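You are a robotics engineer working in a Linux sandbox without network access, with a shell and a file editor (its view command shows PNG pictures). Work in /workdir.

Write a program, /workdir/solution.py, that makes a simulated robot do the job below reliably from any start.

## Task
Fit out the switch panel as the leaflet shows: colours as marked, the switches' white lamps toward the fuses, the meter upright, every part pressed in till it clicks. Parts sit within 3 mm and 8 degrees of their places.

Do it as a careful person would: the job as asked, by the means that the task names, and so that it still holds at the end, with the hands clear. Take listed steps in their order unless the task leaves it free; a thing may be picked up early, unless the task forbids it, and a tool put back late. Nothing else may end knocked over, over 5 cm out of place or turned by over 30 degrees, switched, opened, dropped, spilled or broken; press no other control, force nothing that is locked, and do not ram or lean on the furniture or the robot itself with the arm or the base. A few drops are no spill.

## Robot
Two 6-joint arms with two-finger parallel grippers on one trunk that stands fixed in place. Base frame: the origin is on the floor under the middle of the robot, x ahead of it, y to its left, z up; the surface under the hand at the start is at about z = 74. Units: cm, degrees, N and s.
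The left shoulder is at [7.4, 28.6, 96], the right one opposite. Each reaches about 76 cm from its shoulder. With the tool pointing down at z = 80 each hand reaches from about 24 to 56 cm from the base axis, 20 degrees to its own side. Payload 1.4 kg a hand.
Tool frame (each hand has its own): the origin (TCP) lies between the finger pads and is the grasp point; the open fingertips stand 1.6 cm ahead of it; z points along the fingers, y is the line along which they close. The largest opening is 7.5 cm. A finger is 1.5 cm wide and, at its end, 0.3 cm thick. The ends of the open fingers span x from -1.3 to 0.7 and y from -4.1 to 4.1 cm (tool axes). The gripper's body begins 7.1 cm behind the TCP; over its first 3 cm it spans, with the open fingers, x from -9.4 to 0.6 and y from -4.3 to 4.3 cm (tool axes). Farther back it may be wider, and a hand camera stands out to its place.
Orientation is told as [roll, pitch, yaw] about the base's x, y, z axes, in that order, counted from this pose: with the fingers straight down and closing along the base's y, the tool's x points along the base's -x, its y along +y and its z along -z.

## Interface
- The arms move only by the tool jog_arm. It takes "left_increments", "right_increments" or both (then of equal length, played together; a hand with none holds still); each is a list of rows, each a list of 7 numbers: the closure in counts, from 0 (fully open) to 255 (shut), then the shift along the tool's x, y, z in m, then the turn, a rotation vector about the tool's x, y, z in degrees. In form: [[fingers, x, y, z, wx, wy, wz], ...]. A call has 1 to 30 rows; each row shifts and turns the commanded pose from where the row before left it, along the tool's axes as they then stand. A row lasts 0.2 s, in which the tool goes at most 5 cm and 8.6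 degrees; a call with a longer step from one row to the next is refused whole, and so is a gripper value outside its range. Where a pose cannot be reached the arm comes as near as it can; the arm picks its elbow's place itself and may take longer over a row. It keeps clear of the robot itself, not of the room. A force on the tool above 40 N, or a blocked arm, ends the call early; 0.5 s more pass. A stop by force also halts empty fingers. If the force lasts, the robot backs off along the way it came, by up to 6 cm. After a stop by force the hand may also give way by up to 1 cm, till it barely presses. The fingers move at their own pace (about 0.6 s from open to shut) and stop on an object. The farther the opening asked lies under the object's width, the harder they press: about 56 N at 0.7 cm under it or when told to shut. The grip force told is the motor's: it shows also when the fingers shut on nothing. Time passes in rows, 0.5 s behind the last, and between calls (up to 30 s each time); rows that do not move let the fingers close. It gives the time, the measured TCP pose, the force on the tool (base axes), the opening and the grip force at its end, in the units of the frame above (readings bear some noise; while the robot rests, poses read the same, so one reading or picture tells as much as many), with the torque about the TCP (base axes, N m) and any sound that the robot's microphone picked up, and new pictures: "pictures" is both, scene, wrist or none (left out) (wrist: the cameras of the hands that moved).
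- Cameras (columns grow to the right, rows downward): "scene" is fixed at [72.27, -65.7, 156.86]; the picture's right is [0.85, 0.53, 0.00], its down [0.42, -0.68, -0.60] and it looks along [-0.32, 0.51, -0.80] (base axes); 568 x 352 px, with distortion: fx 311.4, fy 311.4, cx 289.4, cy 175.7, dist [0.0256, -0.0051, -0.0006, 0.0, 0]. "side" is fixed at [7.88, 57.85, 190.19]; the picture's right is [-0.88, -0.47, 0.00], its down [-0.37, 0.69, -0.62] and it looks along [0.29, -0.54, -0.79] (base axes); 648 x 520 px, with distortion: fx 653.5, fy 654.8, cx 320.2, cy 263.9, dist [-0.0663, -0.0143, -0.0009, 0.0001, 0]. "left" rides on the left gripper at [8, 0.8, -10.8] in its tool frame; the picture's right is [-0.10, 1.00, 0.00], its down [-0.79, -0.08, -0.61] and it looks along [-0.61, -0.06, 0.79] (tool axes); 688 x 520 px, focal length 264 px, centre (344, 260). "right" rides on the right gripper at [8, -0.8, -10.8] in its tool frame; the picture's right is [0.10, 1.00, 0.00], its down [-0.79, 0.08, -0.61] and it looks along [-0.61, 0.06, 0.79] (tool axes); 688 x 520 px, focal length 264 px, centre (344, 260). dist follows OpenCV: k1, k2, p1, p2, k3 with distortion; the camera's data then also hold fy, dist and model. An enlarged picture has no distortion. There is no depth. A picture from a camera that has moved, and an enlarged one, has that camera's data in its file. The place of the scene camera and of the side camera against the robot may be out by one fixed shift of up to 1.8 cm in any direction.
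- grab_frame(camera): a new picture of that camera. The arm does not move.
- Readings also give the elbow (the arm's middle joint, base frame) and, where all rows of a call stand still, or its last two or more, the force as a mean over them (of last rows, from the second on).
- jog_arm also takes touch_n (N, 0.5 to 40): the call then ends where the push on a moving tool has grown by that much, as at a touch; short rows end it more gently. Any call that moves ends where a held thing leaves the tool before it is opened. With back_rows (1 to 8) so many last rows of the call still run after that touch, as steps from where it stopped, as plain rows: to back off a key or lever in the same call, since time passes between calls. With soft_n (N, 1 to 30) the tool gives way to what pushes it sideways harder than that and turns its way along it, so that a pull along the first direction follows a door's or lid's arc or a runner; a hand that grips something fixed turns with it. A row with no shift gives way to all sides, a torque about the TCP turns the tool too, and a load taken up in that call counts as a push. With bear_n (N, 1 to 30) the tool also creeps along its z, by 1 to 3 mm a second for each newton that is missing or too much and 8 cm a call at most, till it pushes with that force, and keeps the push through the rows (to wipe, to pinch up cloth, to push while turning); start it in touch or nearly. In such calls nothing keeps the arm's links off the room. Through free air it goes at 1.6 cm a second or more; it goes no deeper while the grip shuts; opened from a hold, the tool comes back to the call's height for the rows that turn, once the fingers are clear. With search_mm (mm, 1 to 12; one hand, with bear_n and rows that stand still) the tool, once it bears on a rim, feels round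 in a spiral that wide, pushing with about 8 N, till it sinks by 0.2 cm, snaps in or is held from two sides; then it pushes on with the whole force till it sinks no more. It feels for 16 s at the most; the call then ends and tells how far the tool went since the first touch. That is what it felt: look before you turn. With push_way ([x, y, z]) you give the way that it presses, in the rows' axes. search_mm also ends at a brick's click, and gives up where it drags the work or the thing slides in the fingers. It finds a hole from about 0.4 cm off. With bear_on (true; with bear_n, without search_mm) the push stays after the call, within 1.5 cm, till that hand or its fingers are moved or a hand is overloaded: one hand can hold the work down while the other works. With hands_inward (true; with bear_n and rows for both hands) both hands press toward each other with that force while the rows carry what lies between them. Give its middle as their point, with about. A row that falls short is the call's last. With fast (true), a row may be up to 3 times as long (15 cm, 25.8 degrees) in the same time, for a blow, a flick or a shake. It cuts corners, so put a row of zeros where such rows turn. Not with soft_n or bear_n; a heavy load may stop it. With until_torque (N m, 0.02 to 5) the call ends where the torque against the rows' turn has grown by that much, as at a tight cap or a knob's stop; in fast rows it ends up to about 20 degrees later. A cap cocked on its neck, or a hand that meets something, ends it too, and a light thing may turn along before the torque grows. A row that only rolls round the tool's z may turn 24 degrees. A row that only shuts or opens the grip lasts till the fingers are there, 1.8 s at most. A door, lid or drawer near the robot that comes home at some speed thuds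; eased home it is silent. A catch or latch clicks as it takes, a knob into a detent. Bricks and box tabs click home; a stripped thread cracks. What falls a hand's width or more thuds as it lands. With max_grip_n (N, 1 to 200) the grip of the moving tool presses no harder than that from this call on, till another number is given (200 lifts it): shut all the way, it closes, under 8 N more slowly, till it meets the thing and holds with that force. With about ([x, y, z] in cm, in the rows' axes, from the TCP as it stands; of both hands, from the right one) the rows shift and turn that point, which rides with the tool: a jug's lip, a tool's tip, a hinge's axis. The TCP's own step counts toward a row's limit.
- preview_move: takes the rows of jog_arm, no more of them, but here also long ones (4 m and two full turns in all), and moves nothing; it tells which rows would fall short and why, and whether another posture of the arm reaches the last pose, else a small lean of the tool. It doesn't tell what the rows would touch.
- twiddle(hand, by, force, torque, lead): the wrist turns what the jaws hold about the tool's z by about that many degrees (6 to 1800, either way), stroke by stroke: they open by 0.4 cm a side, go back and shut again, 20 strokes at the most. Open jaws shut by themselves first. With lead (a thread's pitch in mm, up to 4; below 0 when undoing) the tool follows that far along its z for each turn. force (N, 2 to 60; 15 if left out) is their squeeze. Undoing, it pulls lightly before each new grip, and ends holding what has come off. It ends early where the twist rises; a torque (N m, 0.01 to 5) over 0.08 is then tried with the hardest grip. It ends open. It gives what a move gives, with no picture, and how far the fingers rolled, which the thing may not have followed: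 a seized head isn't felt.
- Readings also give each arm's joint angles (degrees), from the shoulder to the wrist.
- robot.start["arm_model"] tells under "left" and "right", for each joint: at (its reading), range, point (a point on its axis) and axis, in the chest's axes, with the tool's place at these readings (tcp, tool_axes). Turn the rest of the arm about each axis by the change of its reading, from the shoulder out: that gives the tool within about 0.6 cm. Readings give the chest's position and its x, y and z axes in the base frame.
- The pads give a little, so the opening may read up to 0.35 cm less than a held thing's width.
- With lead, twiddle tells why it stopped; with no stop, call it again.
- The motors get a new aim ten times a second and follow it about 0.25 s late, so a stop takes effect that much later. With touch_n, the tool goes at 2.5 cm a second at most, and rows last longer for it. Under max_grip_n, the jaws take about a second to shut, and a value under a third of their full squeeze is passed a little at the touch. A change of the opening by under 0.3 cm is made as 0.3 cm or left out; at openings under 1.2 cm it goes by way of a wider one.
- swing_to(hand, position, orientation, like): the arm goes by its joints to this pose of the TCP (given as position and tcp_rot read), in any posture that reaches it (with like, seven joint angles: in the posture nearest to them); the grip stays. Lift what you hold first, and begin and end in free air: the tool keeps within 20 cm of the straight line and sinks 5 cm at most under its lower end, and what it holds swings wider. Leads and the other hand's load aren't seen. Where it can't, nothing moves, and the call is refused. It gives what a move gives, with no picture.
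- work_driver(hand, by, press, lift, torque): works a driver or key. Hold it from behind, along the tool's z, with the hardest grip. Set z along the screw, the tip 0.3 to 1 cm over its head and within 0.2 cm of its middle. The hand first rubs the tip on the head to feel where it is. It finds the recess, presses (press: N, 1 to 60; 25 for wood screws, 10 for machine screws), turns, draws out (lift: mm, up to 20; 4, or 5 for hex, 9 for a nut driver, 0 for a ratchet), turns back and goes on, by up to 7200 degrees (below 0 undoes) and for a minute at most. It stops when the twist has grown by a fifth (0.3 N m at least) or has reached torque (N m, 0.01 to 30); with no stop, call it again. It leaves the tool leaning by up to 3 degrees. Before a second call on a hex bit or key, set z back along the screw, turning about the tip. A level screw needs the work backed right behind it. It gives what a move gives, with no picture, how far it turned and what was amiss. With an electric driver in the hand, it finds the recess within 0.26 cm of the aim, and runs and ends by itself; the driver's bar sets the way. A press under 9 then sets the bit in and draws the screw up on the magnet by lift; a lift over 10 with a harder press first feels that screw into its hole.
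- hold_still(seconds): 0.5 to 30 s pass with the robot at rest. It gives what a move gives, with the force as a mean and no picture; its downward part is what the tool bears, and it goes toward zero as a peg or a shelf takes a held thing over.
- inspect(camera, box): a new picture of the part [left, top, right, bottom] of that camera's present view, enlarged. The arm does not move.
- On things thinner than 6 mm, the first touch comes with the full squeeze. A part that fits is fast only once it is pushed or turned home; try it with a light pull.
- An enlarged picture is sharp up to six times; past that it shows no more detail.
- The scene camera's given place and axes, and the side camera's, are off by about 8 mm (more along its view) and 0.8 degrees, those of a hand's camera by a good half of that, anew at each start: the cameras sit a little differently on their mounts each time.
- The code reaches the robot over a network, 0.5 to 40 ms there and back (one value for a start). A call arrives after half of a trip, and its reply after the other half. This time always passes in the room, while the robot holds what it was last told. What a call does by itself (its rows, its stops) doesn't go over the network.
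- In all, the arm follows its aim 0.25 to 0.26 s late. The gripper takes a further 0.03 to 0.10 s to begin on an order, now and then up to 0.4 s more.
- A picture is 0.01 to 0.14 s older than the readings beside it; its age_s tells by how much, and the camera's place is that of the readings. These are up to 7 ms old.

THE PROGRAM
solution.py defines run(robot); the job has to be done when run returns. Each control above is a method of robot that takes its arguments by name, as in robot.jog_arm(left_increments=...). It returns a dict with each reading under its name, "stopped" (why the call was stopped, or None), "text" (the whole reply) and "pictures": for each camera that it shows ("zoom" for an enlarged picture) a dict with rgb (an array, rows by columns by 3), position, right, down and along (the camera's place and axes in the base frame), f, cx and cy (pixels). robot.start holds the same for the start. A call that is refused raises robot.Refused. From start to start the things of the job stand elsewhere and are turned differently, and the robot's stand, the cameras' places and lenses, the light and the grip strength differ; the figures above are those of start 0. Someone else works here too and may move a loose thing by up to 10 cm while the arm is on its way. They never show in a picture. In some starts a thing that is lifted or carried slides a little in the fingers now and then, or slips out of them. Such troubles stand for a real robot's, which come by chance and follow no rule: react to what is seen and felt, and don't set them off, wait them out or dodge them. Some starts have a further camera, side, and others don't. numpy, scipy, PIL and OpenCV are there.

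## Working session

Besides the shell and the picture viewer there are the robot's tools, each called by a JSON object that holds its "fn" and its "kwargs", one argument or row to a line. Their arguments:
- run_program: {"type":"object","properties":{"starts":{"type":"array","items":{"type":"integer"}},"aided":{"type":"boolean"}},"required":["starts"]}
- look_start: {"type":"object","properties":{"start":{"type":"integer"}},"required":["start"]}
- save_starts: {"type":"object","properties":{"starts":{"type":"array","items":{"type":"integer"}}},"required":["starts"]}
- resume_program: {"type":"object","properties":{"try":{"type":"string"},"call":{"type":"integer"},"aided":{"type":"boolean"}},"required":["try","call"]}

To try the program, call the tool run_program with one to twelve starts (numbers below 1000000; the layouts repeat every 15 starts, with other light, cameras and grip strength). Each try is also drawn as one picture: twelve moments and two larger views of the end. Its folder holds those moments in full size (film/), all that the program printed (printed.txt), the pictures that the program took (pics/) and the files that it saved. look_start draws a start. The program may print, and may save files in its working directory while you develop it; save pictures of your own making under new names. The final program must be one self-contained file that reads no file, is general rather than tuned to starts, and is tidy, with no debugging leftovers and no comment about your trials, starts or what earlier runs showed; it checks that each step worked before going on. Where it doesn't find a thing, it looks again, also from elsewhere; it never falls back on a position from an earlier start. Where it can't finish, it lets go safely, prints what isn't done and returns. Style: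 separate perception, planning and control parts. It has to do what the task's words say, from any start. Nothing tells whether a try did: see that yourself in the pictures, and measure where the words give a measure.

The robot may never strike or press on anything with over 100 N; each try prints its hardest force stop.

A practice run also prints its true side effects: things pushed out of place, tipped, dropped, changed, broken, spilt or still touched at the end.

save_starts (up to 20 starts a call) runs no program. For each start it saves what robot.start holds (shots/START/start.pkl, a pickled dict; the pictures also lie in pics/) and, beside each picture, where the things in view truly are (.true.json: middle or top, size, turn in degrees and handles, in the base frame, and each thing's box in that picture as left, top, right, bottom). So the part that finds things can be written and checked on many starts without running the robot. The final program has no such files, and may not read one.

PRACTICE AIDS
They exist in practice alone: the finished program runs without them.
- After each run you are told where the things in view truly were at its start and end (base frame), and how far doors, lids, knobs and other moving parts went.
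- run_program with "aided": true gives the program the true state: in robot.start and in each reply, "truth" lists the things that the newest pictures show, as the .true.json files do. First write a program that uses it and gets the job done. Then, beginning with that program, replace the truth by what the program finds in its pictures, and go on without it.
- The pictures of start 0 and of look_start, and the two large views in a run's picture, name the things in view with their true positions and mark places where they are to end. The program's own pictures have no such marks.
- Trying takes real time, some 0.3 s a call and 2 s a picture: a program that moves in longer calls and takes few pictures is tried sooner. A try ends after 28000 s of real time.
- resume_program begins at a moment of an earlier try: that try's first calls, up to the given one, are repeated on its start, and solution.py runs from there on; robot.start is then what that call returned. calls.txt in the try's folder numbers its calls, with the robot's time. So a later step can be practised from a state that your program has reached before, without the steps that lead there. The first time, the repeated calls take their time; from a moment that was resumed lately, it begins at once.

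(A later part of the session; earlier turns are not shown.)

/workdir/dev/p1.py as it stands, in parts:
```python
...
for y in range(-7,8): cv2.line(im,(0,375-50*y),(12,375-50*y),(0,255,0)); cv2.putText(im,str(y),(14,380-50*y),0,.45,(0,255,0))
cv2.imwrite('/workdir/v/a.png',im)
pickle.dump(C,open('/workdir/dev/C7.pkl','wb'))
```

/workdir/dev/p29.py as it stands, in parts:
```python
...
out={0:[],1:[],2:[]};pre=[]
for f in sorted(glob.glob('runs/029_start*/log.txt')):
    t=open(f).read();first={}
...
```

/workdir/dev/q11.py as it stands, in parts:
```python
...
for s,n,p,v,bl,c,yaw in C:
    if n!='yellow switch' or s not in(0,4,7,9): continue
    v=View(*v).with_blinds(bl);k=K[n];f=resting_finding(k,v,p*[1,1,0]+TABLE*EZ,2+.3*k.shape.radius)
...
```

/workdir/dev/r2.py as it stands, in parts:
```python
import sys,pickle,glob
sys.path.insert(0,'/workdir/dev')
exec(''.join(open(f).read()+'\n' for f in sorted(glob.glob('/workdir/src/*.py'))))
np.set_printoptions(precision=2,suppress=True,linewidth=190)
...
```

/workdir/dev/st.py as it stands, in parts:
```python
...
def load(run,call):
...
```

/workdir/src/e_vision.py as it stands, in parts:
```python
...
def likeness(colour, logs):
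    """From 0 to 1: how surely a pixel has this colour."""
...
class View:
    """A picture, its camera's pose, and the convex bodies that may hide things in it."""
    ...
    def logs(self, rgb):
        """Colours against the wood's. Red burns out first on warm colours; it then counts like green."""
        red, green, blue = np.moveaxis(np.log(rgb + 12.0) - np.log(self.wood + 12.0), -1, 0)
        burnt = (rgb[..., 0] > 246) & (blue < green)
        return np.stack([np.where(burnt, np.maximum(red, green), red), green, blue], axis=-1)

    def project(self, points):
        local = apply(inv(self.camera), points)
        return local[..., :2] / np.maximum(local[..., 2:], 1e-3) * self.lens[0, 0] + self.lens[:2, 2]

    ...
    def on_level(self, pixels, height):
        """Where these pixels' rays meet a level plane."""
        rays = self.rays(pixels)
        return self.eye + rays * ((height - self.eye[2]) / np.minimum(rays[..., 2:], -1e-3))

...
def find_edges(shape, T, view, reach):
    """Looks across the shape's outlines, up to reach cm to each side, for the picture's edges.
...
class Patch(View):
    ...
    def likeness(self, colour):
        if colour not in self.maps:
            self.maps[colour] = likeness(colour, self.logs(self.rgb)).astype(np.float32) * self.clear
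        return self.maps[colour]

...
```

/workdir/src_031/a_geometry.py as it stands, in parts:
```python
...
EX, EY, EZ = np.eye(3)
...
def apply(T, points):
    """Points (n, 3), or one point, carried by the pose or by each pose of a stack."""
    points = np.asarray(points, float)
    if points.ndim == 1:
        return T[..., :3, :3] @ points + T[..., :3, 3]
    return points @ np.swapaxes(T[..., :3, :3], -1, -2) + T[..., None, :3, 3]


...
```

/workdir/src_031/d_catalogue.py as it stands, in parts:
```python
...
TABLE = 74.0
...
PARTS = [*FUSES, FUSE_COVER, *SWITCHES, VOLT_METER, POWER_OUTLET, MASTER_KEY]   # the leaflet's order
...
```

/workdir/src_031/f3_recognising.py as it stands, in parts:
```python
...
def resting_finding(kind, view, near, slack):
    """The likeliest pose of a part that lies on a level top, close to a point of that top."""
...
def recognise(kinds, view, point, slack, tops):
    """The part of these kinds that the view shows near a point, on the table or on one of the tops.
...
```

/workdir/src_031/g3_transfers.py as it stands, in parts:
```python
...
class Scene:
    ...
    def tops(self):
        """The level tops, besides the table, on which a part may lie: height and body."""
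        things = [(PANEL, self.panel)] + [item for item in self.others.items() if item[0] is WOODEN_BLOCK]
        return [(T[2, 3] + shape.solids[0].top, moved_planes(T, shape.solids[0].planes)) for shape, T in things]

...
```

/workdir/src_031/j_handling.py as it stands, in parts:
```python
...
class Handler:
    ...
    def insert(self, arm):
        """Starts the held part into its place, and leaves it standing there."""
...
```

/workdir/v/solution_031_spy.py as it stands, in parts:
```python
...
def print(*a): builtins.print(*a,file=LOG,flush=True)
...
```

```bash
cd /workdir && cat > dev/r3.py <<'EOF'
import sys,pickle,glob,re
sys.path.insert(0,'/workdir/dev')
exec(''.join(open(f).read()+'\n' for f in sorted(glob.glob('/workdir/src/*.py'))))
np.set_printoptions(precision=2,suppress=True,linewidth=190)
K={k.name:k for k in PARTS}
tiles=[]
for run in sorted(glob.glob('/workdir/runs/031_start*')+glob.glob('/workdir/runs/028_start*')):
    for l in open(run+'/log.txt'):
        m=re.match(r'\s+f(\d+) recognise none',l)
        if not m: continue
        n=int(m[1]);name,ks,pv,rest=pickle.load(open(f'{run}/f{n:03d}.pkl','rb'))
        v=View(*pv);point,slack,tops=rest
        f=recognise([K[k] for k in ks],v,point,slack,tops)
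        im=cv2.resize(v.rgb[:,:,::-1],(172,130),interpolation=cv2.INTER_AREA)
        cv2.putText(im,f'{run[-2:]}/{n} '+','.join(k[:3]+k.split()[1][0] for k in ks),(2,12),0,.42,(255,0,0),1)
        if f: cv2.putText(im,f'OK {f.support:.2f}',(2,124),0,.5,(0,160,0),2);print(run[-11:],n,f.kind.name,round(f.support,2),round(f.share,2))
        tiles.append(im)
while len(tiles)%11: tiles.append(tiles[0]*0)
rows=[np.hstack(tiles[i:i+11]) for i in range(0,len(tiles),11)]
cv2.imwrite('/workdir/v/n1.png',np.vstack(rows[:10]));cv2.imwrite('/workdir/v/n2.png',np.vstack(rows[10:]))
EOF
time python3 dev/r3.py
```

```text
028_start31 83 yellow fuse 0.1 0.83
028_start34 3 yellow fuse 0.5 0.99
028_start34 108 yellow fuse 0.33 1.0
028_start34 110 yellow fuse 0.36 0.97
031_start42 14 yellow fuse 0.6 0.86
031_start42 15 yellow fuse 0.33 0.99
031_start42 16 yellow fuse 0.52 0.95
031_start42 68 yellow fuse 0.22 0.97
031_start42 69 yellow fuse 0.12 1.0
031_start42 71 yellow fuse 0.14 0.83
031_start42 73 yellow fuse 0.26 0.95
031_start42 74 yellow fuse 0.45 0.97
031_start42 77 yellow fuse 0.22 0.97
031_start42 78 yellow fuse 0.19 0.99
031_start42 82 yellow fuse 0.25 0.97
031_start42 83 yellow fuse 0.51 0.98
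real	6m7.363s
user	11m38.509s
sys	0m7.536s
```

View /workdir/v/n1.png

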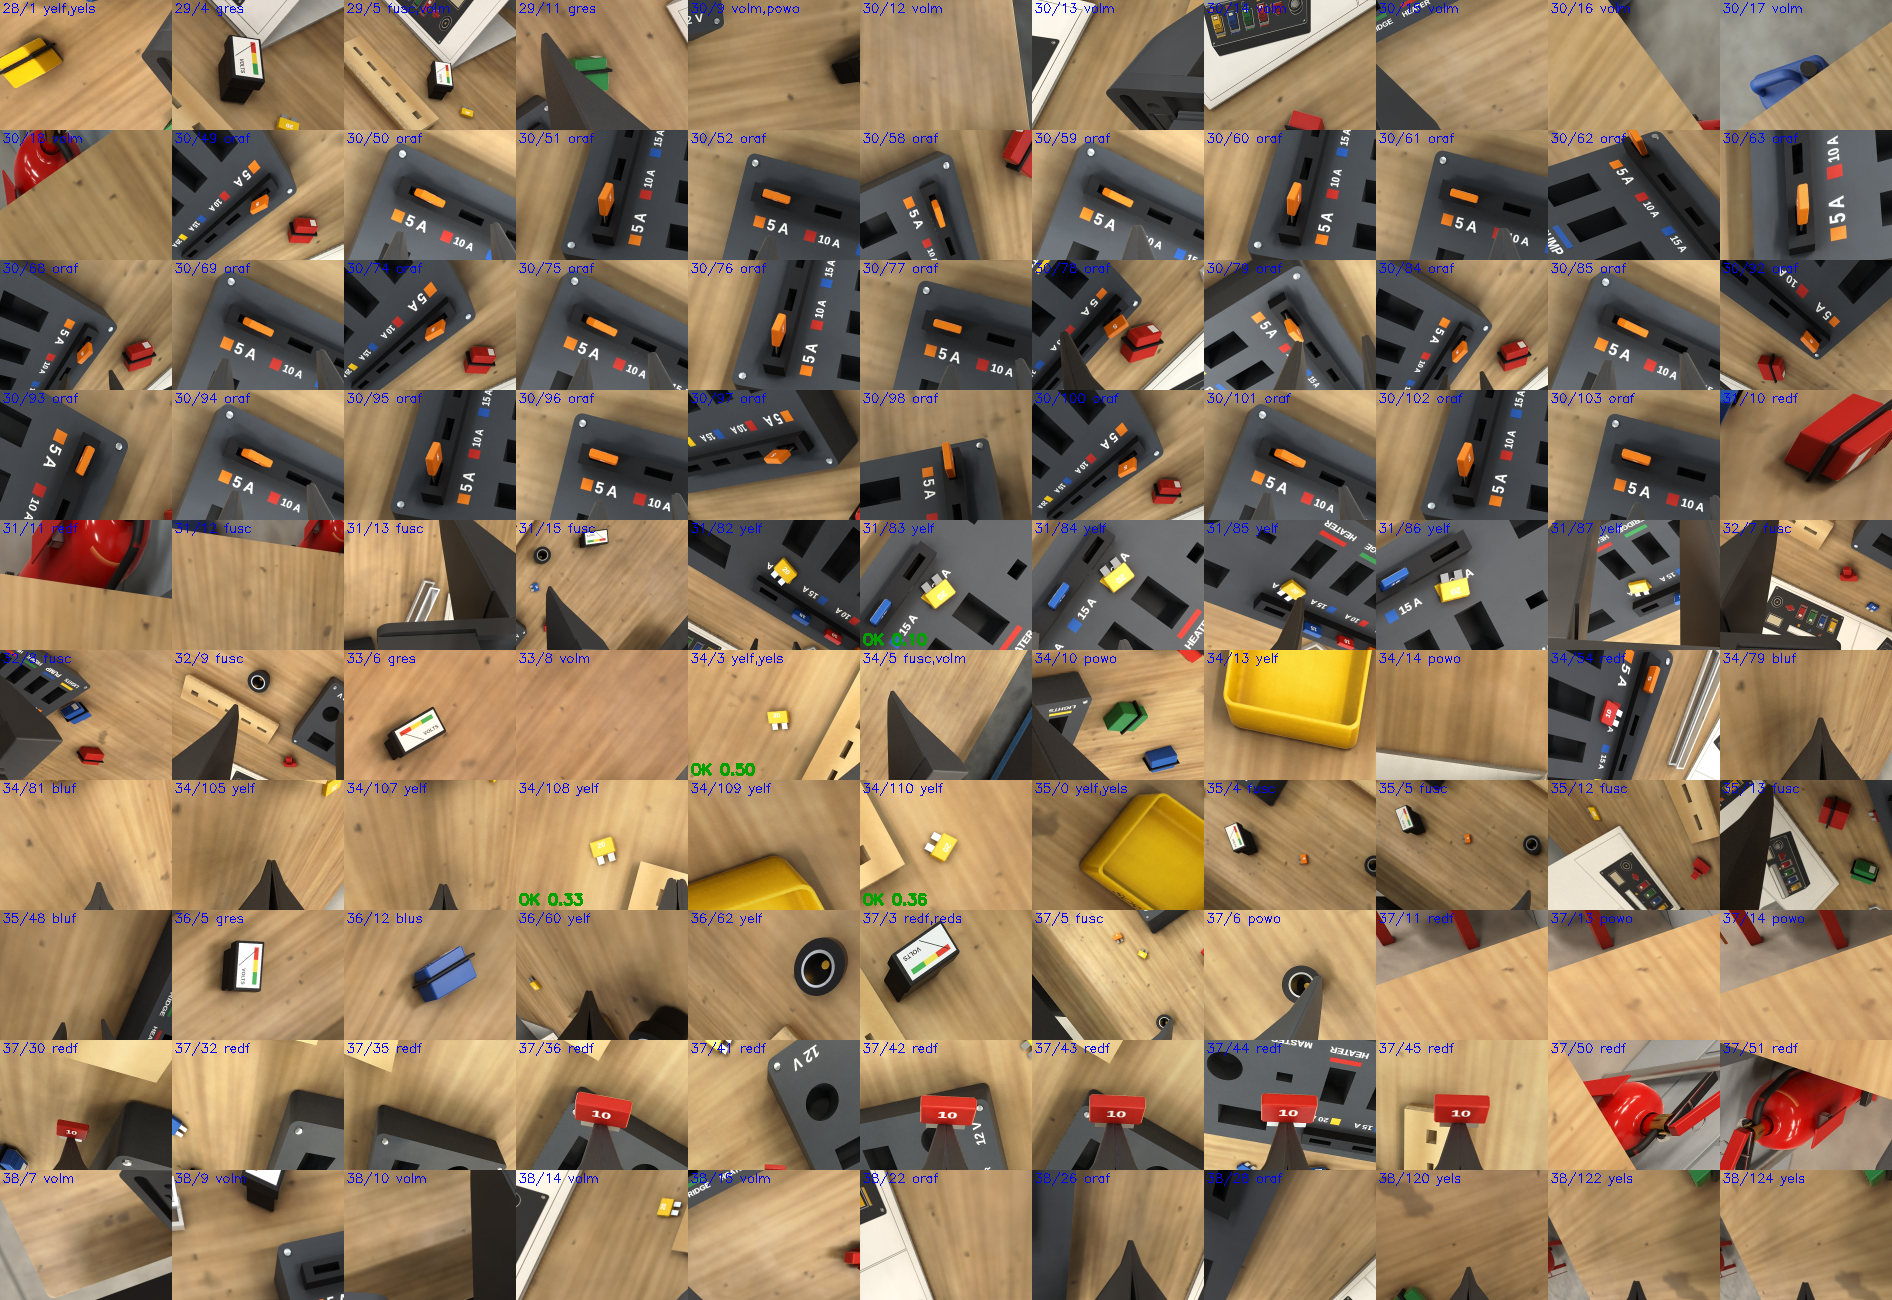

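View /workdir/v/n2.png

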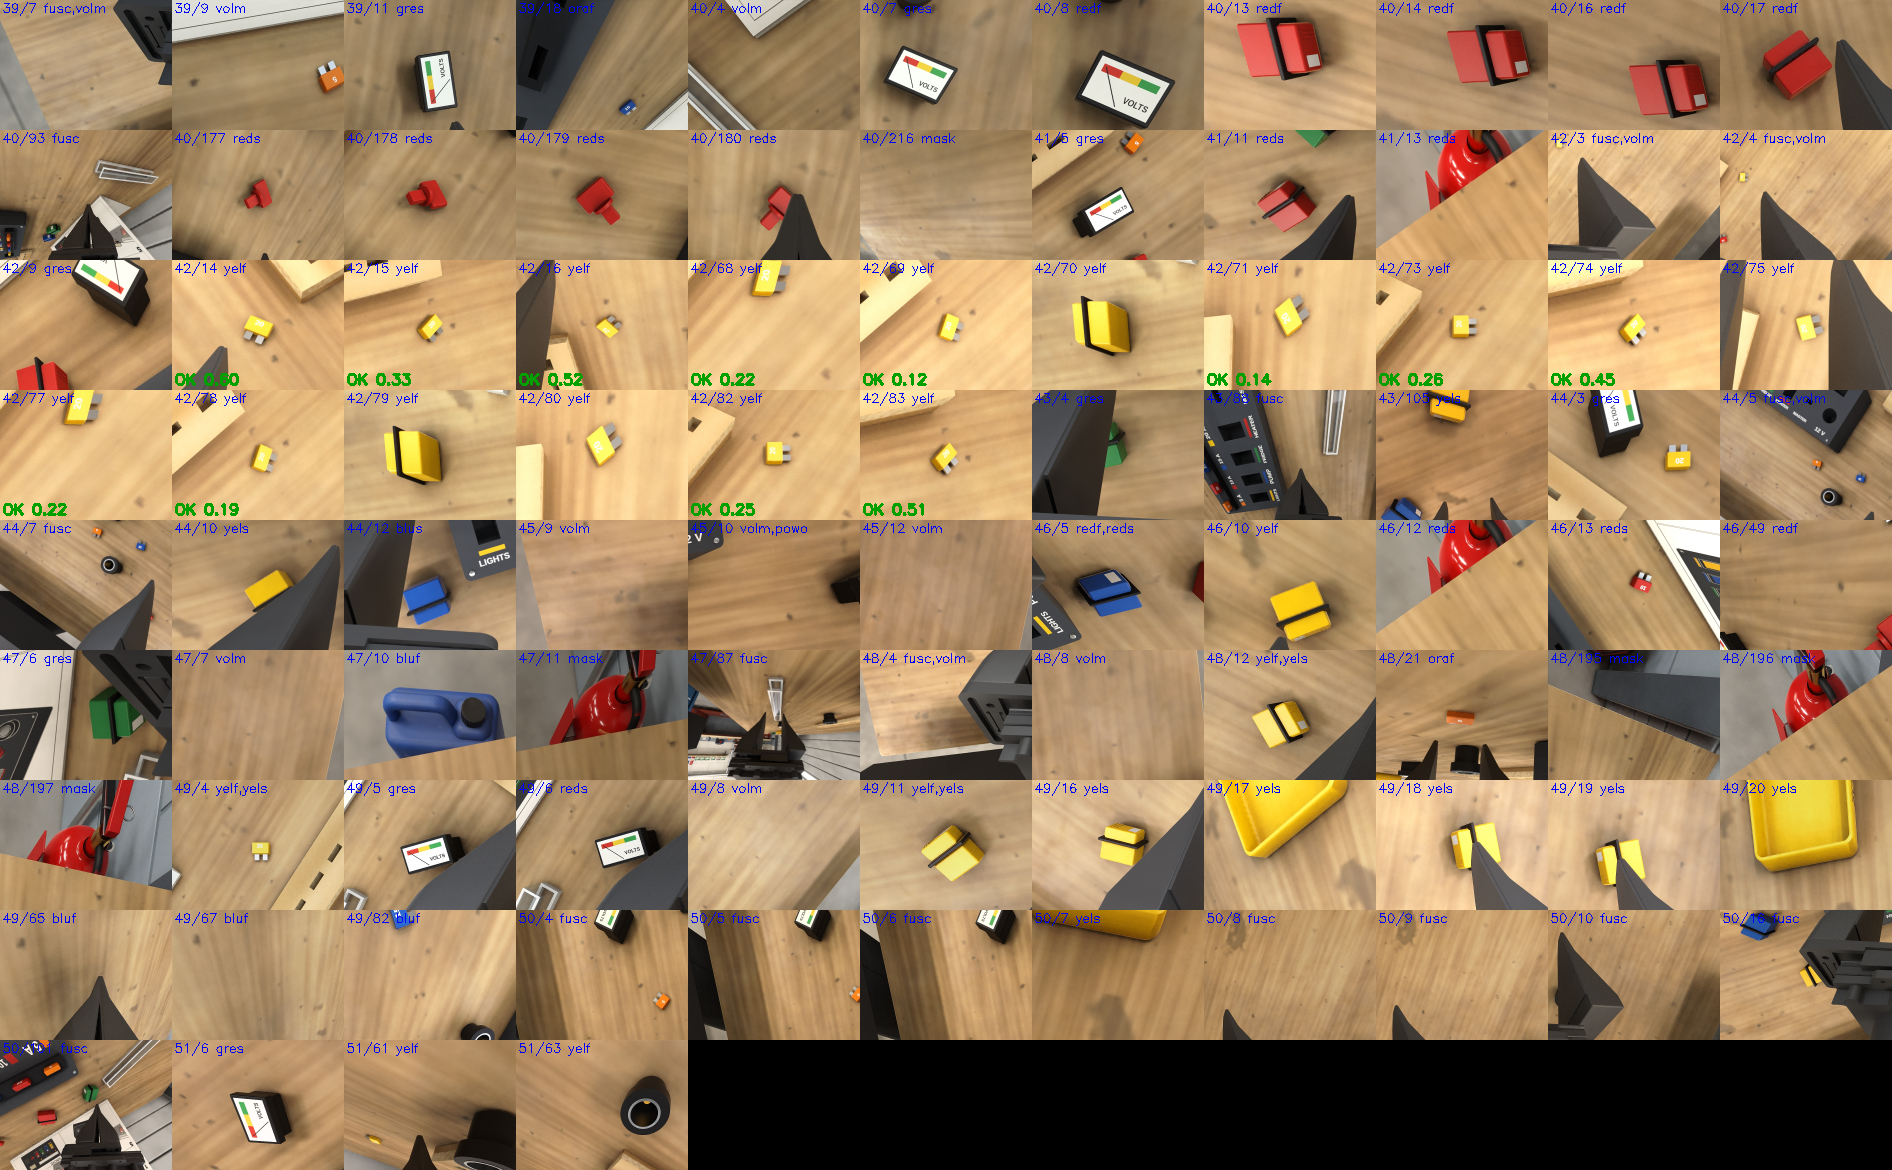

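```bash
cd /workdir && cat > dev/r4.py <<'EOF'
import sys,pickle,glob,re
sys.path.insert(0,'/workdir/dev')
exec(''.join(open(f).read()+'\n' for f in sorted(glob.glob('/workdir/src/*.py'))))
np.set_printoptions(precision=2,suppress=True,linewidth=190)
K={k.name:k for k in PARTS}
tiles=[]
for run,n,kn in (('031_start48',12,'yellow switch'),('031_start49',11,'yellow switch'),('031_start49',16,'yellow switch'),('031_start49',4,'yellow fuse'),('031_start42',80,'yellow fuse'),('028_start31',84,'yellow fuse'),('028_start31',86,'yellow fuse'),('028_start31',82,'yellow fuse'),('031_start41',11,'red switch'),('028_start36',12,'blue switch'),('031_start44',12,'blue switch'),('028_start34',54,'red fuse')):
    name,ks,pv,rest=pickle.load(open(f'/workdir/runs/{run}/f{n:03d}.pkl','rb'))
    v=View(*pv);point,slack,tops=rest;k=K[kn]
    h=TABLE if not(run[:3]=='028' and 'fuse' in kn) else tops[0][0]
    near=v.on_level(v.project(point),h+.6)-.6*EZ
    f=resting_finding(k,v,near,slack+.3*k.shape.radius)
    L=v.logs(cv2.GaussianBlur(v.rgb.astype(np.float32),(0,0),1));c=kn.split()[0]
    c0=v.project(apply(f.pose,k.shape.centre)).astype(int).clip(3,500)
    print(run,n,kn,f.sure,round(f.support,2),round(f.share,2),round(f.in_sight,2),v.rgb[c0[1],c0[0]],'wood',v.wood,np.median(v.rgb.reshape(-1,3),axis=0))
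    im=np.hstack([v.rgb[:,:,::-1],np.repeat((likeness(c,L)*255).astype(np.uint8)[...,None],3,2)]).copy()
    pts,_,px,sc,fo=find_edges(k.shape,f.pose,v,.06)
    for a in (v.project(apply(f.pose,pts)) if len(pts) else []): cv2.circle(im,tuple(a.astype(int)),2,(255,0,255),-1)
    tiles.append(cv2.resize(im,(600,227),interpolation=cv2.INTER_AREA))
cv2.imwrite('/workdir/v/a.png',np.vstack([np.hstack(tiles[i:i+3]) for i in range(0,12,3)]))
EOF
python3 dev/r4.py
```

```text
031_start48 12 yellow switch False -0.27 0.91 1.0 [255 255 181] wood [189. 154. 110.] [187. 154. 114.]
031_start49 11 yellow switch False -0.36 0.69 1.0 [182 138  25] wood [176. 144. 105.] [194. 164. 125.]
031_start49 16 yellow switch False 0.07 0.97 1.0 [42 28 18] wood [201. 162. 116.] [213. 179. 138.]
031_start49 4 yellow fuse False -0.2 0.97 1.0 [240 225  95] wood [176. 144. 105.] [191. 159. 116.]
031_start42 80 yellow fuse False 0.07 0.83 1.0 [255 255 107] wood [204. 159. 109.] [245. 201. 140.]
028_start31 84 yellow fuse False -0.07 0.58 1.0 [255 249 105] wood [188. 150. 105.] [101. 101. 102.]
028_start31 86 yellow fuse False 0.41 0.0 0.27 [62 60 61] wood [188. 150. 105.] [102. 103. 104.]
028_start31 82 yellow fuse False -0.85 0.23 1.0 [45 43 44] wood [188. 150. 105.] [64. 65. 65.]
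031_start41 11 red switch False -0.06 0.71 1.0 [69  8  4] wood [206. 168. 122.] [179. 145. 106.]
028_start36 12 blue switch False 0.07 0.75 1.0 [ 4 15 39] wood [210. 168. 119.] [185. 150. 109.]
031_start44 12 blue switch False 0.57 0.19 0.46 [ 43  98 193] wood [200. 162. 120.] [80. 81. 84.]
028_start34 54 red fuse False -0.75 0.18 1.0 [83 85 90] wood [213. 173. 123.] [86. 88. 90.]
```

View /workdir/v/a.png

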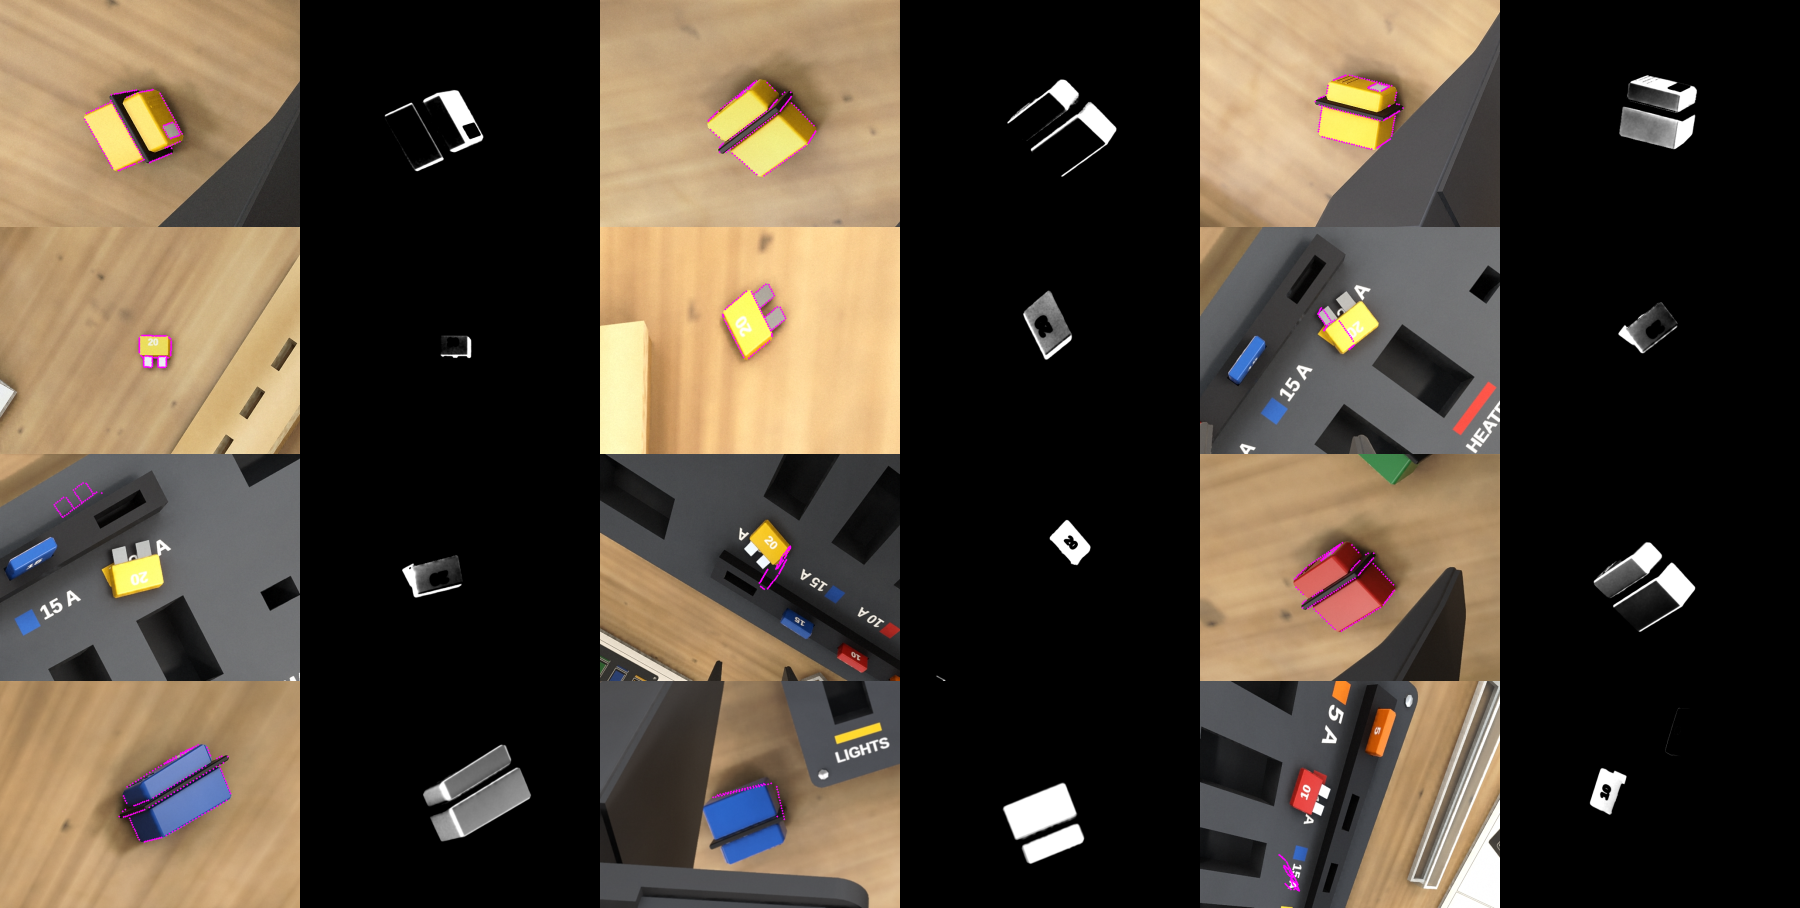

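```bash
cd /workdir; sed -n 352,380p runs/031_start42/log.txt | cut -c1-200; echo ------; grep -n -B12 -A6 "out of reach" runs/031_start49/log.txt | cut -c1-200
```

```text
[2433s c925 r3460 p223] STEP advance volt meter
   f189 track volt meter su0.70 sh1.00 in1.0 [ 0.2   0.07  0.06  0.31 -0.05 -0.22] 
   f190 track volt meter su0.39 sh0.77 in1.0 [-0.16 -0.13  0.04 -0.3   0.04 -0.2 ] 
[2438s c927 r3467 p226] carry volt meter turn c2.5 right w3.00 lean36>36 at[64.33 -1.11] to[ 37.94 -27.11] tip[0.   0.   1.89]
   f191 track volt meter su0.74 sh0.97 in1.0 [ 0.19 -0.15 -0.07  0.88  0.13 -0.26] 
Setback: a pose is out of reach
[2453s c932 r3480 p226] seek_panel 
   f192 panel [-0.14 -0.09 -0.04  0.18  0.04 -0.15]
   findpanel (np.float64(0.83), 464, array([-0.21, -0.18, -0.07, -0.02, -0.  ,  0.01]))
[2457s c934 r3488 p229] STEP advance volt meter
   f193 track volt meter su0.69 sh1.00 in1.0 [-0.23  0.14 -0.01 -0.14  0.2  -0.19] 
   f194 track volt meter su0.38 sh0.77 in1.0 [ 0.27 -0.19 -0.02  0.15 -0.19 -0.17] 
[2465s c936 r3497 p232] carry volt meter turn c3.6 right w3.00 lean36>36 at[64.12 -0.99] to[ 37.94 -27.11] tip[0.   0.   1.89]
   f195 track volt meter su0.75 sh1.00 in1.0 [ 0.06 -0.18 -0.12  0.85 -0.19 -0.23] 
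Setback: a pose is out of reach
[2479s c941 r3509 p232] seek_panel 
   f196 panel [-0.17 -0.   -0.04  0.08  0.03 -0.1 ]
   findpanel (np.float64(0.84), 462, array([-0.21, -0.19, -0.07, -0.02, -0.01,  0.02]))
[2484s c943 r3517 p235] STEP advance volt meter
   f197 track volt meter su0.67 sh1.00 in1.0 [-0.26  0.21 -0.06  0.44 -0.05 -0.22] 
   f198 track volt meter su0.34 sh0.76 in1.0 [ 0.29 -0.25 -0.07 -0.42  0.05 -0.19] 
[2492s c945 r3529 p239] carry volt meter fetch c5.2 right w3.00 lean38>38 at[64.53 -0.83] to[31. -0.] tip[0.03 0.15 1.88]
   f199 track volt meter su0.60 sh1.00 in1.0 [-0.2   0.07  0.05 -0.25  0.04 -0.27] 
   f200 track volt meter su0.66 sh0.96 in1.0 [-0.23  0.09 -0.06 -0.08 -0.02 -0.05] 
   f201 held_ volt meter su0.63 sh0.94 in1.0 [18.86 -4.04  0.67 -0.24  0.72 -0.01] 
   -> picked open3.05 vs plan [-17.17  -8.25 -18.95   0.64  -0.22  -0.07]
[2516s c955 r3555 p240] put_down 
   f202 held_ volt meter su0.64 sh0.92 in1.0 [ 0.03  0.01  0.06 -0.    0.    0.  ] 
[2535s c963 r3580 p241] STEP advance volt meter
------
210-   press left lean32 str17 top79.54 travel0.00 clicks0 3:79.17 6:79.21 11:79.27 17:79.24 3:79.10 3:79.09
211-[1490s c595 r2161 p160] STEP push_home yellow fuse
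212-   f117 panel [-0.13  0.1   0.05 -0.05  0.11 -0.06]
213-   f118 plugg yellow fuse su0.62 sh1.00 in0.5 [ 0.88 -0.11  0.02  0.   -0.06 -0.07] 
214-   f119 panel [-0.1   0.1  -0.08 -0.01 -0.11 -0.01]
215-   TEXT ['heard: snap']
216-   press left lean32 str17 top79.64 travel0.00 clicks1 3:79.29 6:79.35 11:79.38
217-   -> RESULT yellow fuse done=True proud=0.00 panel[54.79  4.8 ] -89.2
218-[1521s c611 r2213 p161] STEP advance fuse cover
219-   f120 track fuse cover su0.28 sh0.87 in1.0 [-0.03  0.29 -0.38  0.   -0.52  0.03] 
220-[1528s c614 r2225 p166] carry fuse cover fetch c7.6 left w2.13 lean34>34 at[71.38 15.85] to[28.09 22.34] tip[7.15 0.06 1.25]
221-   f121 track fuse cover su0.67 sh0.96 in1.0 [-0.46  0.1   0.12 -0.05 -0.62 -0.01] 
222:Setback: a pose is out of reach
223-[1545s c619 r2243 p167] seek_panel 
224-   f122 panel [ 0.03  0.09 -0.04 -0.22 -0.34 -0.  ]
225-[1554s c622 r2252 p167] STEP advance fuse cover
226-   f123 track fuse cover su0.41 sh0.88 in1.0 [-0.02 -0.09  0.14 -0.17  0.07  0.09] 
227-[1558s c624 r2262 p171] drag fuse cover c7.9 left [71.33 15.67 76.38] [-8.49  8.49  0.  ] lean38
228-   f124 track fuse cover su0.41 sh0.91 in0.9 [ 0.66  0.25 -0.09  0.15  0.12 -0.07] 
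```

```bash
cd /workdir && cat src/h_control.py; sed -n 1,128p src/b_kinematics.py
```

```text
# =============================================================================================
# Control: one arm
# =============================================================================================

FRICTION_LAG = np.array([0.35, 1.15, 0.45, 0.75, 0.55, 0.5])     # degrees a joint trails its aim
SAG = np.array([0, 0, 0.3, 0, 0, 0])                             # degrees it settles below its aim
SHAKE = 2 * FRICTION_LAG * [1, 1, -1, -1, 1, 1]
YIELD = np.array([0.01, 0.033, 0.033, 0.35, 0.4, 0.4])           # degrees a N m of a push, unread
NO_FORCE = np.zeros(3)
JABS = (31, 37, 43)                                              # N; a jab is too short to block the arm


class Setback(Exception):
    """A step did not work out."""


class Stop(Setback):
    """The robot has ended a move early."""


class Arm:
    """Drives one arm in joint space, and keeps track of what it has been told.

    The joints are soft: an aim beyond a contact is a force, and a shake frees them of friction.
    """

    def __init__(self, robot, hand, pair):
        self.robot, self.hand, self.pair = robot, hand, pair
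        self.chain = Chain(robot.start, hand)
        self.wood = WOOD
        self.closure = 0
        self.grip = None
        self.clicks = 0
        self.note(robot.start)
        self.aim = self.q

    def note(self, reply):
        self.reply = reply
        self.q = self.chain.read_joints(reply)
        self.opening = reply[self.hand + "_opening"]

    def order(self, control, **arguments):
        """Calls one of the robot's controls, and takes in its readings and sounds."""
        reply = control(**arguments)
        self.clicks += "snap" in reply["text"] or "click" in reply["text"]
        if self.hand + "_position" in reply:
            self.note(reply)
        return reply

    @property
    def tool(self):
        return self.chain.tool(self.q)

    def reset_aim(self):
        """Makes the last joint readings the robot's aim, whatever it was before."""
        self.aim = np.clip(self.q, JOINT_LOW - 1, JOINT_HIGH + 1)
        T = self.chain.nominal(self.aim)
        angles = Rotation.from_matrix(T[:3, :3] @ TOOL_DOWN).as_euler("xyz", degrees=True)
        try:
            self.order(self.robot.swing_to, hand=self.hand, position=T[:3, 3].tolist(),
                       orientation=angles.tolist(), like=list(self.reply[self.hand + "_joint angles"]))
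        except self.robot.Refused as refusal:
            print(f"The {self.hand} arm keeps its aim: {refusal}")

    def play(self, aims, **options):
        """Runs through joint aims, one a row."""
        if not np.all(np.isfinite(aims)):
            raise Setback("a pose is out of reach")
        for first in range(0, len(aims), 30):
            chunk = np.array(aims[first:first + 30])
            poses = self.chain.nominal(np.r_[[self.aim], chunk])
            rows = [[int(self.closure), *(step[3:] / 100).tolist(), *step[:3].tolist()]
                    for step in twist_of(inv(poses[:-1]) @ poses[1:])]
            reply = self.order(self.robot.jog_arm, **{self.hand + "_increments": rows}, **options)
            self.aim = chunk[-1]
            if reply["stopped"] or "out of reach" in reply["text"]:
                for arm in self.pair.values():
                    arm.note(reply)
                    arm.reset_aim()
                raise Stop(reply["stopped"] or "a pose is out of reach")

    def paced(self, waypoints, step):
        """Aims along straight legs in joint space, at most step cm and 2 step degrees apart."""
        if not np.all(np.isfinite(waypoints)):
            raise Setback("a pose is out of reach")
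        legs = zip([self.aim] + list(waypoints), waypoints)
        path = np.concatenate([[self.aim]] + [np.linspace(a, b, 61)[1:] for a, b in legs])
        poses = self.chain.nominal(path)
        moves = twist_of(inv(poses[:-1]) @ poses[1:])
        effort = np.r_[0, np.cumsum(np.maximum(np.linalg.norm(moves[:, :3], axis=1) / 2,
                                               np.linalg.norm(moves[:, 3:], axis=1)) / step + 1e-9)]
        count = int(effort[-1]) + 2
        weights = np.minimum(np.minimum(np.arange(count), np.arange(count)[::-1]) + 1, 2)
        marks = np.cumsum(weights) / weights.sum() * effort[-1]
        return list(np.stack([np.interp(marks, effort, joint) for joint in path.T], axis=1))

    def move(self, waypoints, settle=True, step=3.8):
        """Goes through joint angles in free air."""
        aims = self.paced([q - SAG for q in waypoints], step)
        self.play(aims + [aims[-1] + (-1) ** i * (1 - i / 12) * SHAKE for i in range(13 * settle)])

    def aim_for(self, T, force=NO_FORCE, point=None):
        """The aim at which the tool, standing at T, pushes with this force at a point."""
        q = self.chain.joints_for(T)
        load = torques(self.chain, q, T[:3, 3] if point is None else point, force)
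        return q + load * (1 / STIFFNESS + YIELD) - SAG

    def pushing_tool(self, force, point):
        """The tool's pose while it pushes so."""
        return self.chain.tool(self.q - YIELD * torques(self.chain, self.q, point, force))

    def glide(self, legs, shake=0.5, rest=6):
        """Goes slowly through pairs of an aim and a number of rows, under a shake that dies away."""
        aims = [self.aim]
        for aim, rows in legs:
            aims += list(np.linspace(aims[-1], aim, rows + 1)[1:])
        shakes = np.r_[np.full(len(aims) - 1, shake), np.linspace(shake, 0, rest + 1)[1:]]
        aims = aims[1:] + [aims[-1]] * rest
        self.play([aim + (-1) ** i * size * SHAKE for i, (aim, size) in enumerate(zip(aims, shakes))])

    def slide_to(self, T, force=NO_FORCE, point=None, pace=0.4):
        """Takes the tool along a straight line, and ends pushing with a force."""
        start = self.chain.tool(self.aim + SAG)
        change = np.r_[rotvec(T[:3, :3] @ start[:3, :3].T), T[:3, 3] - start[:3, 3]]
        rows = int(max(np.linalg.norm(change[3:]) / pace, np.linalg.norm(change[:3]) / 3)) + 3
        between = [about(start[:3, 3], nudge(change * k / rows)) @ start for k in range(1, rows)]
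        aims = [self.aim_for(tool) for tool in between]
        legs = [(aim, 1) for aim in aims if np.all(np.isfinite(aim))]
        self.glide(legs + [(self.aim_for(T), rows - len(legs)), (self.aim_for(T, force, point), 3)])

    def reach(self, T, tolerance=0.1, tries=2):
        """Slides the tool to a pose in free air, and makes up for what the readings say it misses."""
        self.slide_to(T)
        for _ in range(tries):
            miss = self.chain.joints_for(T) - self.q
            if np.linalg.norm(apply(self.tool, TIP) - apply(T, TIP)) < tolerance:
                break
            self.glide([(self.aim + 0.7 * np.clip(miss, -FRICTION_LAG, FRICTION_LAG), 2)], shake=0.8, rest=8)

    def bear_down(self, touch, point, travel):
        """Presses on a point that may sink so far: harder and harder till a click, at last in jabs."""
        clicks, top, force = self.clicks, point[2], 0

        def aim(force):
            return self.aim_for(shift(point) @ touch.stance, -force * EZ, point)

        for harder in [*np.linspace(0, touch.strength, 4)[1:], *JABS]:
            if self.clicks > clicks:
                break
            if not force:
                force = 3
                self.slide_to(shift(point) @ touch.stance, -force * EZ, point)
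            sunk = top - (self.pushing_tool(-force * EZ, point) @ inv(touch.stance))[2, 3]
            point, steady = np.r_[point[:2], top - np.clip(sunk, 0, travel)], min(harder, touch.strength)
            try:
                if steady > force:
                    self.glide([(aim(steady), 2 + int(steady - force) // 3)], shake=0.25, rest=3)
                force = steady
                if harder > steady and self.clicks == clicks:
                    self.play([aim(steady + share * (harder - steady)) for share in (0.6, 1, 1, 0.5, 0)], fast=True)
            except Stop:
                force = 0
        self.glide([(aim(0), 3 + int(force / 4))], shake=0, rest=1)

    def set_opening(self, opening, **options):
        self.closure = round(255 * np.clip(1 - opening / WIDEST, 0, 1))
        self.play([self.aim] * 3, **options)

    def view(self, picture):
        lens = np.array([[picture["f"], 0, picture["cx"] - 0.5], [0, picture["f"], picture["cy"] - 0.5],
                         [0, 0, 1]])
        tool = self.tool
        return View(np.asarray(picture["rgb"]), lens, tool @ self.chain.mount, self.wood,
                    hand_blinds(tool, self.opening))

    def framing(self):
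        """The geometry of the camera's whole view from here, without taking a picture."""
        return self.view(self.robot.start["pictures"][self.hand])

    def look(self):
        return self.view(self.order(self.robot.grab_frame, camera=self.hand)["pictures"][self.hand])

    def look_at(self, points, border=8):
        """An enlarged view of these points."""
        whole = self.framing()
        pixels = np.clip(whole.project(points), 0, whole.size)
        middle = (pixels.min(axis=0) + pixels.max(axis=0)) / 2
        zoom = np.clip(np.min(whole.size / (np.ptp(pixels, axis=0) + 2 * border)), 1.05, 6)
        half = whole.size / zoom / 2
        middle = np.clip(middle, half, whole.size - half)
        box = np.r_[np.ceil(middle - half), np.floor(middle + half)].astype(int).tolist()
        return self.view(self.order(self.robot.inspect, camera=self.hand, box=box)["pictures"]["zoom"])
# =============================================================================================
# Kinematics
# =============================================================================================

HANDS = ("left", "right")
SIDE = {"left": 1.0, "right": -1.0}
TOOL_DOWN = np.diag([-1.0, 1.0, -1.0])

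# Six joints a side, both sides counted alike: azimuth, shoulder, elbow, wrist pitch, yaw, roll.
JOINT_AXES = np.array([EZ, EY, EY, EY, -EZ, EX])
JOINT_ORIGINS = np.array([[0, 0, 0], [2, 0, 0], [0, 0, 26.4], [24.5, 0, 6], [7.4, 0, 0], [0, 0, 0]])
JOINT_ZERO = np.array([0, 0, 90, 0, 0, 0.0])
JOINT_LOW = np.array([-148, -88, 25, -88, -88, -118.0])      # the elbow is kept bent
JOINT_HIGH = np.array([148, 118, 175, 88, 88, 118.0])
STRAIGHT_ELBOW = np.degrees(np.arctan2(6, 24.5))
FLANGE = pose(rot([0, 90, 0]), [16.63, 0, -4.4])
LINK_MASSES = ((1, [0, 0, 13], 1.47), (2, [12, 0, 5.4], 0.98), (3, [6, 0, 2.5], 0.47),
               (4, [3.5, 0, 0], 0.4), (5, [7.6, 0, -0.9], 0.75))
GIVE = np.array([0, 0.05, 0.05, 0.35, 0.4, 0.4])          # degrees a N m, behind the encoders


def links(q):
    """Frames of the six links and of the tool, from the arm's foot."""
    q = np.asarray(q, float) - JOINT_ZERO
    frames, T = [], np.eye(4)
    for j in range(6):
        T = T @ pose(rot(q[..., j, None] * JOINT_AXES[j]), JOINT_ORIGINS[j])
        frames.append(T)
    return frames + [T @ FLANGE]


def solve_joints(T):
    """Joint angles, elbow up, for tool poses from the arm's foot; NaN where out of reach."""
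    wrist = T @ inv(FLANGE)
    centre = wrist[..., :3, 3]
    azimuth = heading(centre)
    R = rot(-azimuth[..., None] * EZ) @ wrist[..., :3, :3]
    yaw = np.arcsin(np.clip(-R[..., 1, 0], -1, 1))
    pitch = np.arctan2(-R[..., 2, 0], R[..., 0, 0])
    roll = np.arctan2(-R[..., 1, 2], R[..., 1, 1])
    out = np.hypot(centre[..., 0], centre[..., 1]) - 2 - 7.4 * np.cos(pitch)
    up = centre[..., 2] + 7.4 * np.sin(pitch)
    upper, fore = 26.4, np.hypot(24.5, 6)
    cosine = (out ** 2 + up ** 2 - upper ** 2 - fore ** 2) / (2 * upper * fore)
    bend = np.arccos(np.where(np.abs(cosine) <= 1, cosine, np.nan))
    shoulder = np.degrees(np.arctan2(out, up)
                          - np.arctan2(fore * np.sin(bend), upper + fore * np.cos(bend)))
    elbow = np.degrees(bend) + STRAIGHT_ELBOW
    return np.stack([azimuth, shoulder, elbow, np.degrees(pitch) - shoulder - elbow + 90,
                     np.degrees(yaw), np.degrees(roll)], axis=-1)


def jacobian(frames, point):
    """Turn and shift (rad, cm) of a point that rides on the tool, for a radian of each joint."""
    axes = np.stack([frames[j][..., :3, :3] @ JOINT_AXES[j] for j in range(6)], axis=-2)
    arms = np.stack([point - frames[j][..., :3, 3] for j in range(6)], axis=-2)
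    return np.swapaxes(np.concatenate([axes, np.cross(axes, arms)], axis=-1), -1, -2)


def gravity_torque(q):
    frames = links(q)
    torque = np.zeros(np.shape(q))
    for link, centre, mass in LINK_MASSES:
        lift = jacobian(frames, apply(frames[link], centre))[..., 5, :link + 1]
        torque[..., :link + 1] -= 0.0981 * mass * lift
    return torque


def joint_margin(q):
    """Degrees left to the nearest joint limit; -1 if unreachable."""
    return np.nan_to_num(np.minimum(q - JOINT_LOW, JOINT_HIGH - q).min(axis=-1), nan=-1)


def reading_pose(reply, hand):
    rotation = Rotation.from_euler("xyz", reply[hand + "_tcp_rot"], degrees=True).as_matrix()
    return pose(rotation @ TOOL_DOWN, reply[hand + "_position"])


def camera_pose(picture):
    axes = np.array([picture["right"], picture["down"], picture["along"]], float).T
    return pose(Rotation.from_matrix(axes).as_matrix(), picture["position"])


class Chain:
    """One arm: where its readings say it is, and where it truly is once calibrated."""

    # Spread of the unknowns: the foot's pose, the joints' zeros, the camera's pose on the hand.
    SPREAD = np.array([0.4, 1.2, 0.5] + [1.0] * 3 + [0.5, 1, 1, 3, 2, 3] + [0.4] * 3 + [0.5] * 3)

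    def __init__(self, start, hand):
        self.hand = hand
        points = np.array(start["arm_model"][hand]["point"])
        chest = np.round(start["chest position"], 1)
        self.foot = shift(chest + [points[0, 0], points[0, 1], points[1, 2]])
        self.given_mount = inv(reading_pose(start, hand)) @ camera_pose(start["pictures"][hand])
        self.fingertips = []        # pairs of a point on the tool and its ray in the camera
        self.set_errors(np.zeros(18))

    def set_errors(self, errors):
        self.errors = errors
        self.base = self.foot @ nudge(errors[:6])
        self.zeros = errors[6:12]
        self.mount = self.given_mount @ nudge(errors[12:])

    def read_joints(self, reply):
        """The joint readings, refined by the tool's position, which is told more finely."""
        q = np.array(reply[self.hand + "_joint angles"], float)[[0, 1, 3, 4, 5, 6]]
        q[4] -= 90
        if self.hand == "left":
            q *= [-1, 1, 1, 1, -1, -1]
        frames = links(q)
        J = np.radians(jacobian(frames, frames[-1][:3, 3])[3:])
        miss = np.array(reply[self.hand + "_position"]) - apply(self.foot, frames[-1][:3, 3])
        return q + J.T @ np.linalg.solve(J @ J.T + 0.1 * np.eye(3), miss)

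    def nominal(self, q):
        """The tool's pose as the robot itself reckons it."""
        return self.foot @ links(q)[-1]

    def frames(self, q):
        return [self.base @ T for T in links(q + self.zeros + GIVE * gravity_torque(q))]

    def tool(self, q):
        return self.frames(q)[-1]

    def joints_for(self, T):
        q = solve_joints(inv(self.base) @ T) - self.zeros
        return q - GIVE * gravity_torque(q)
```

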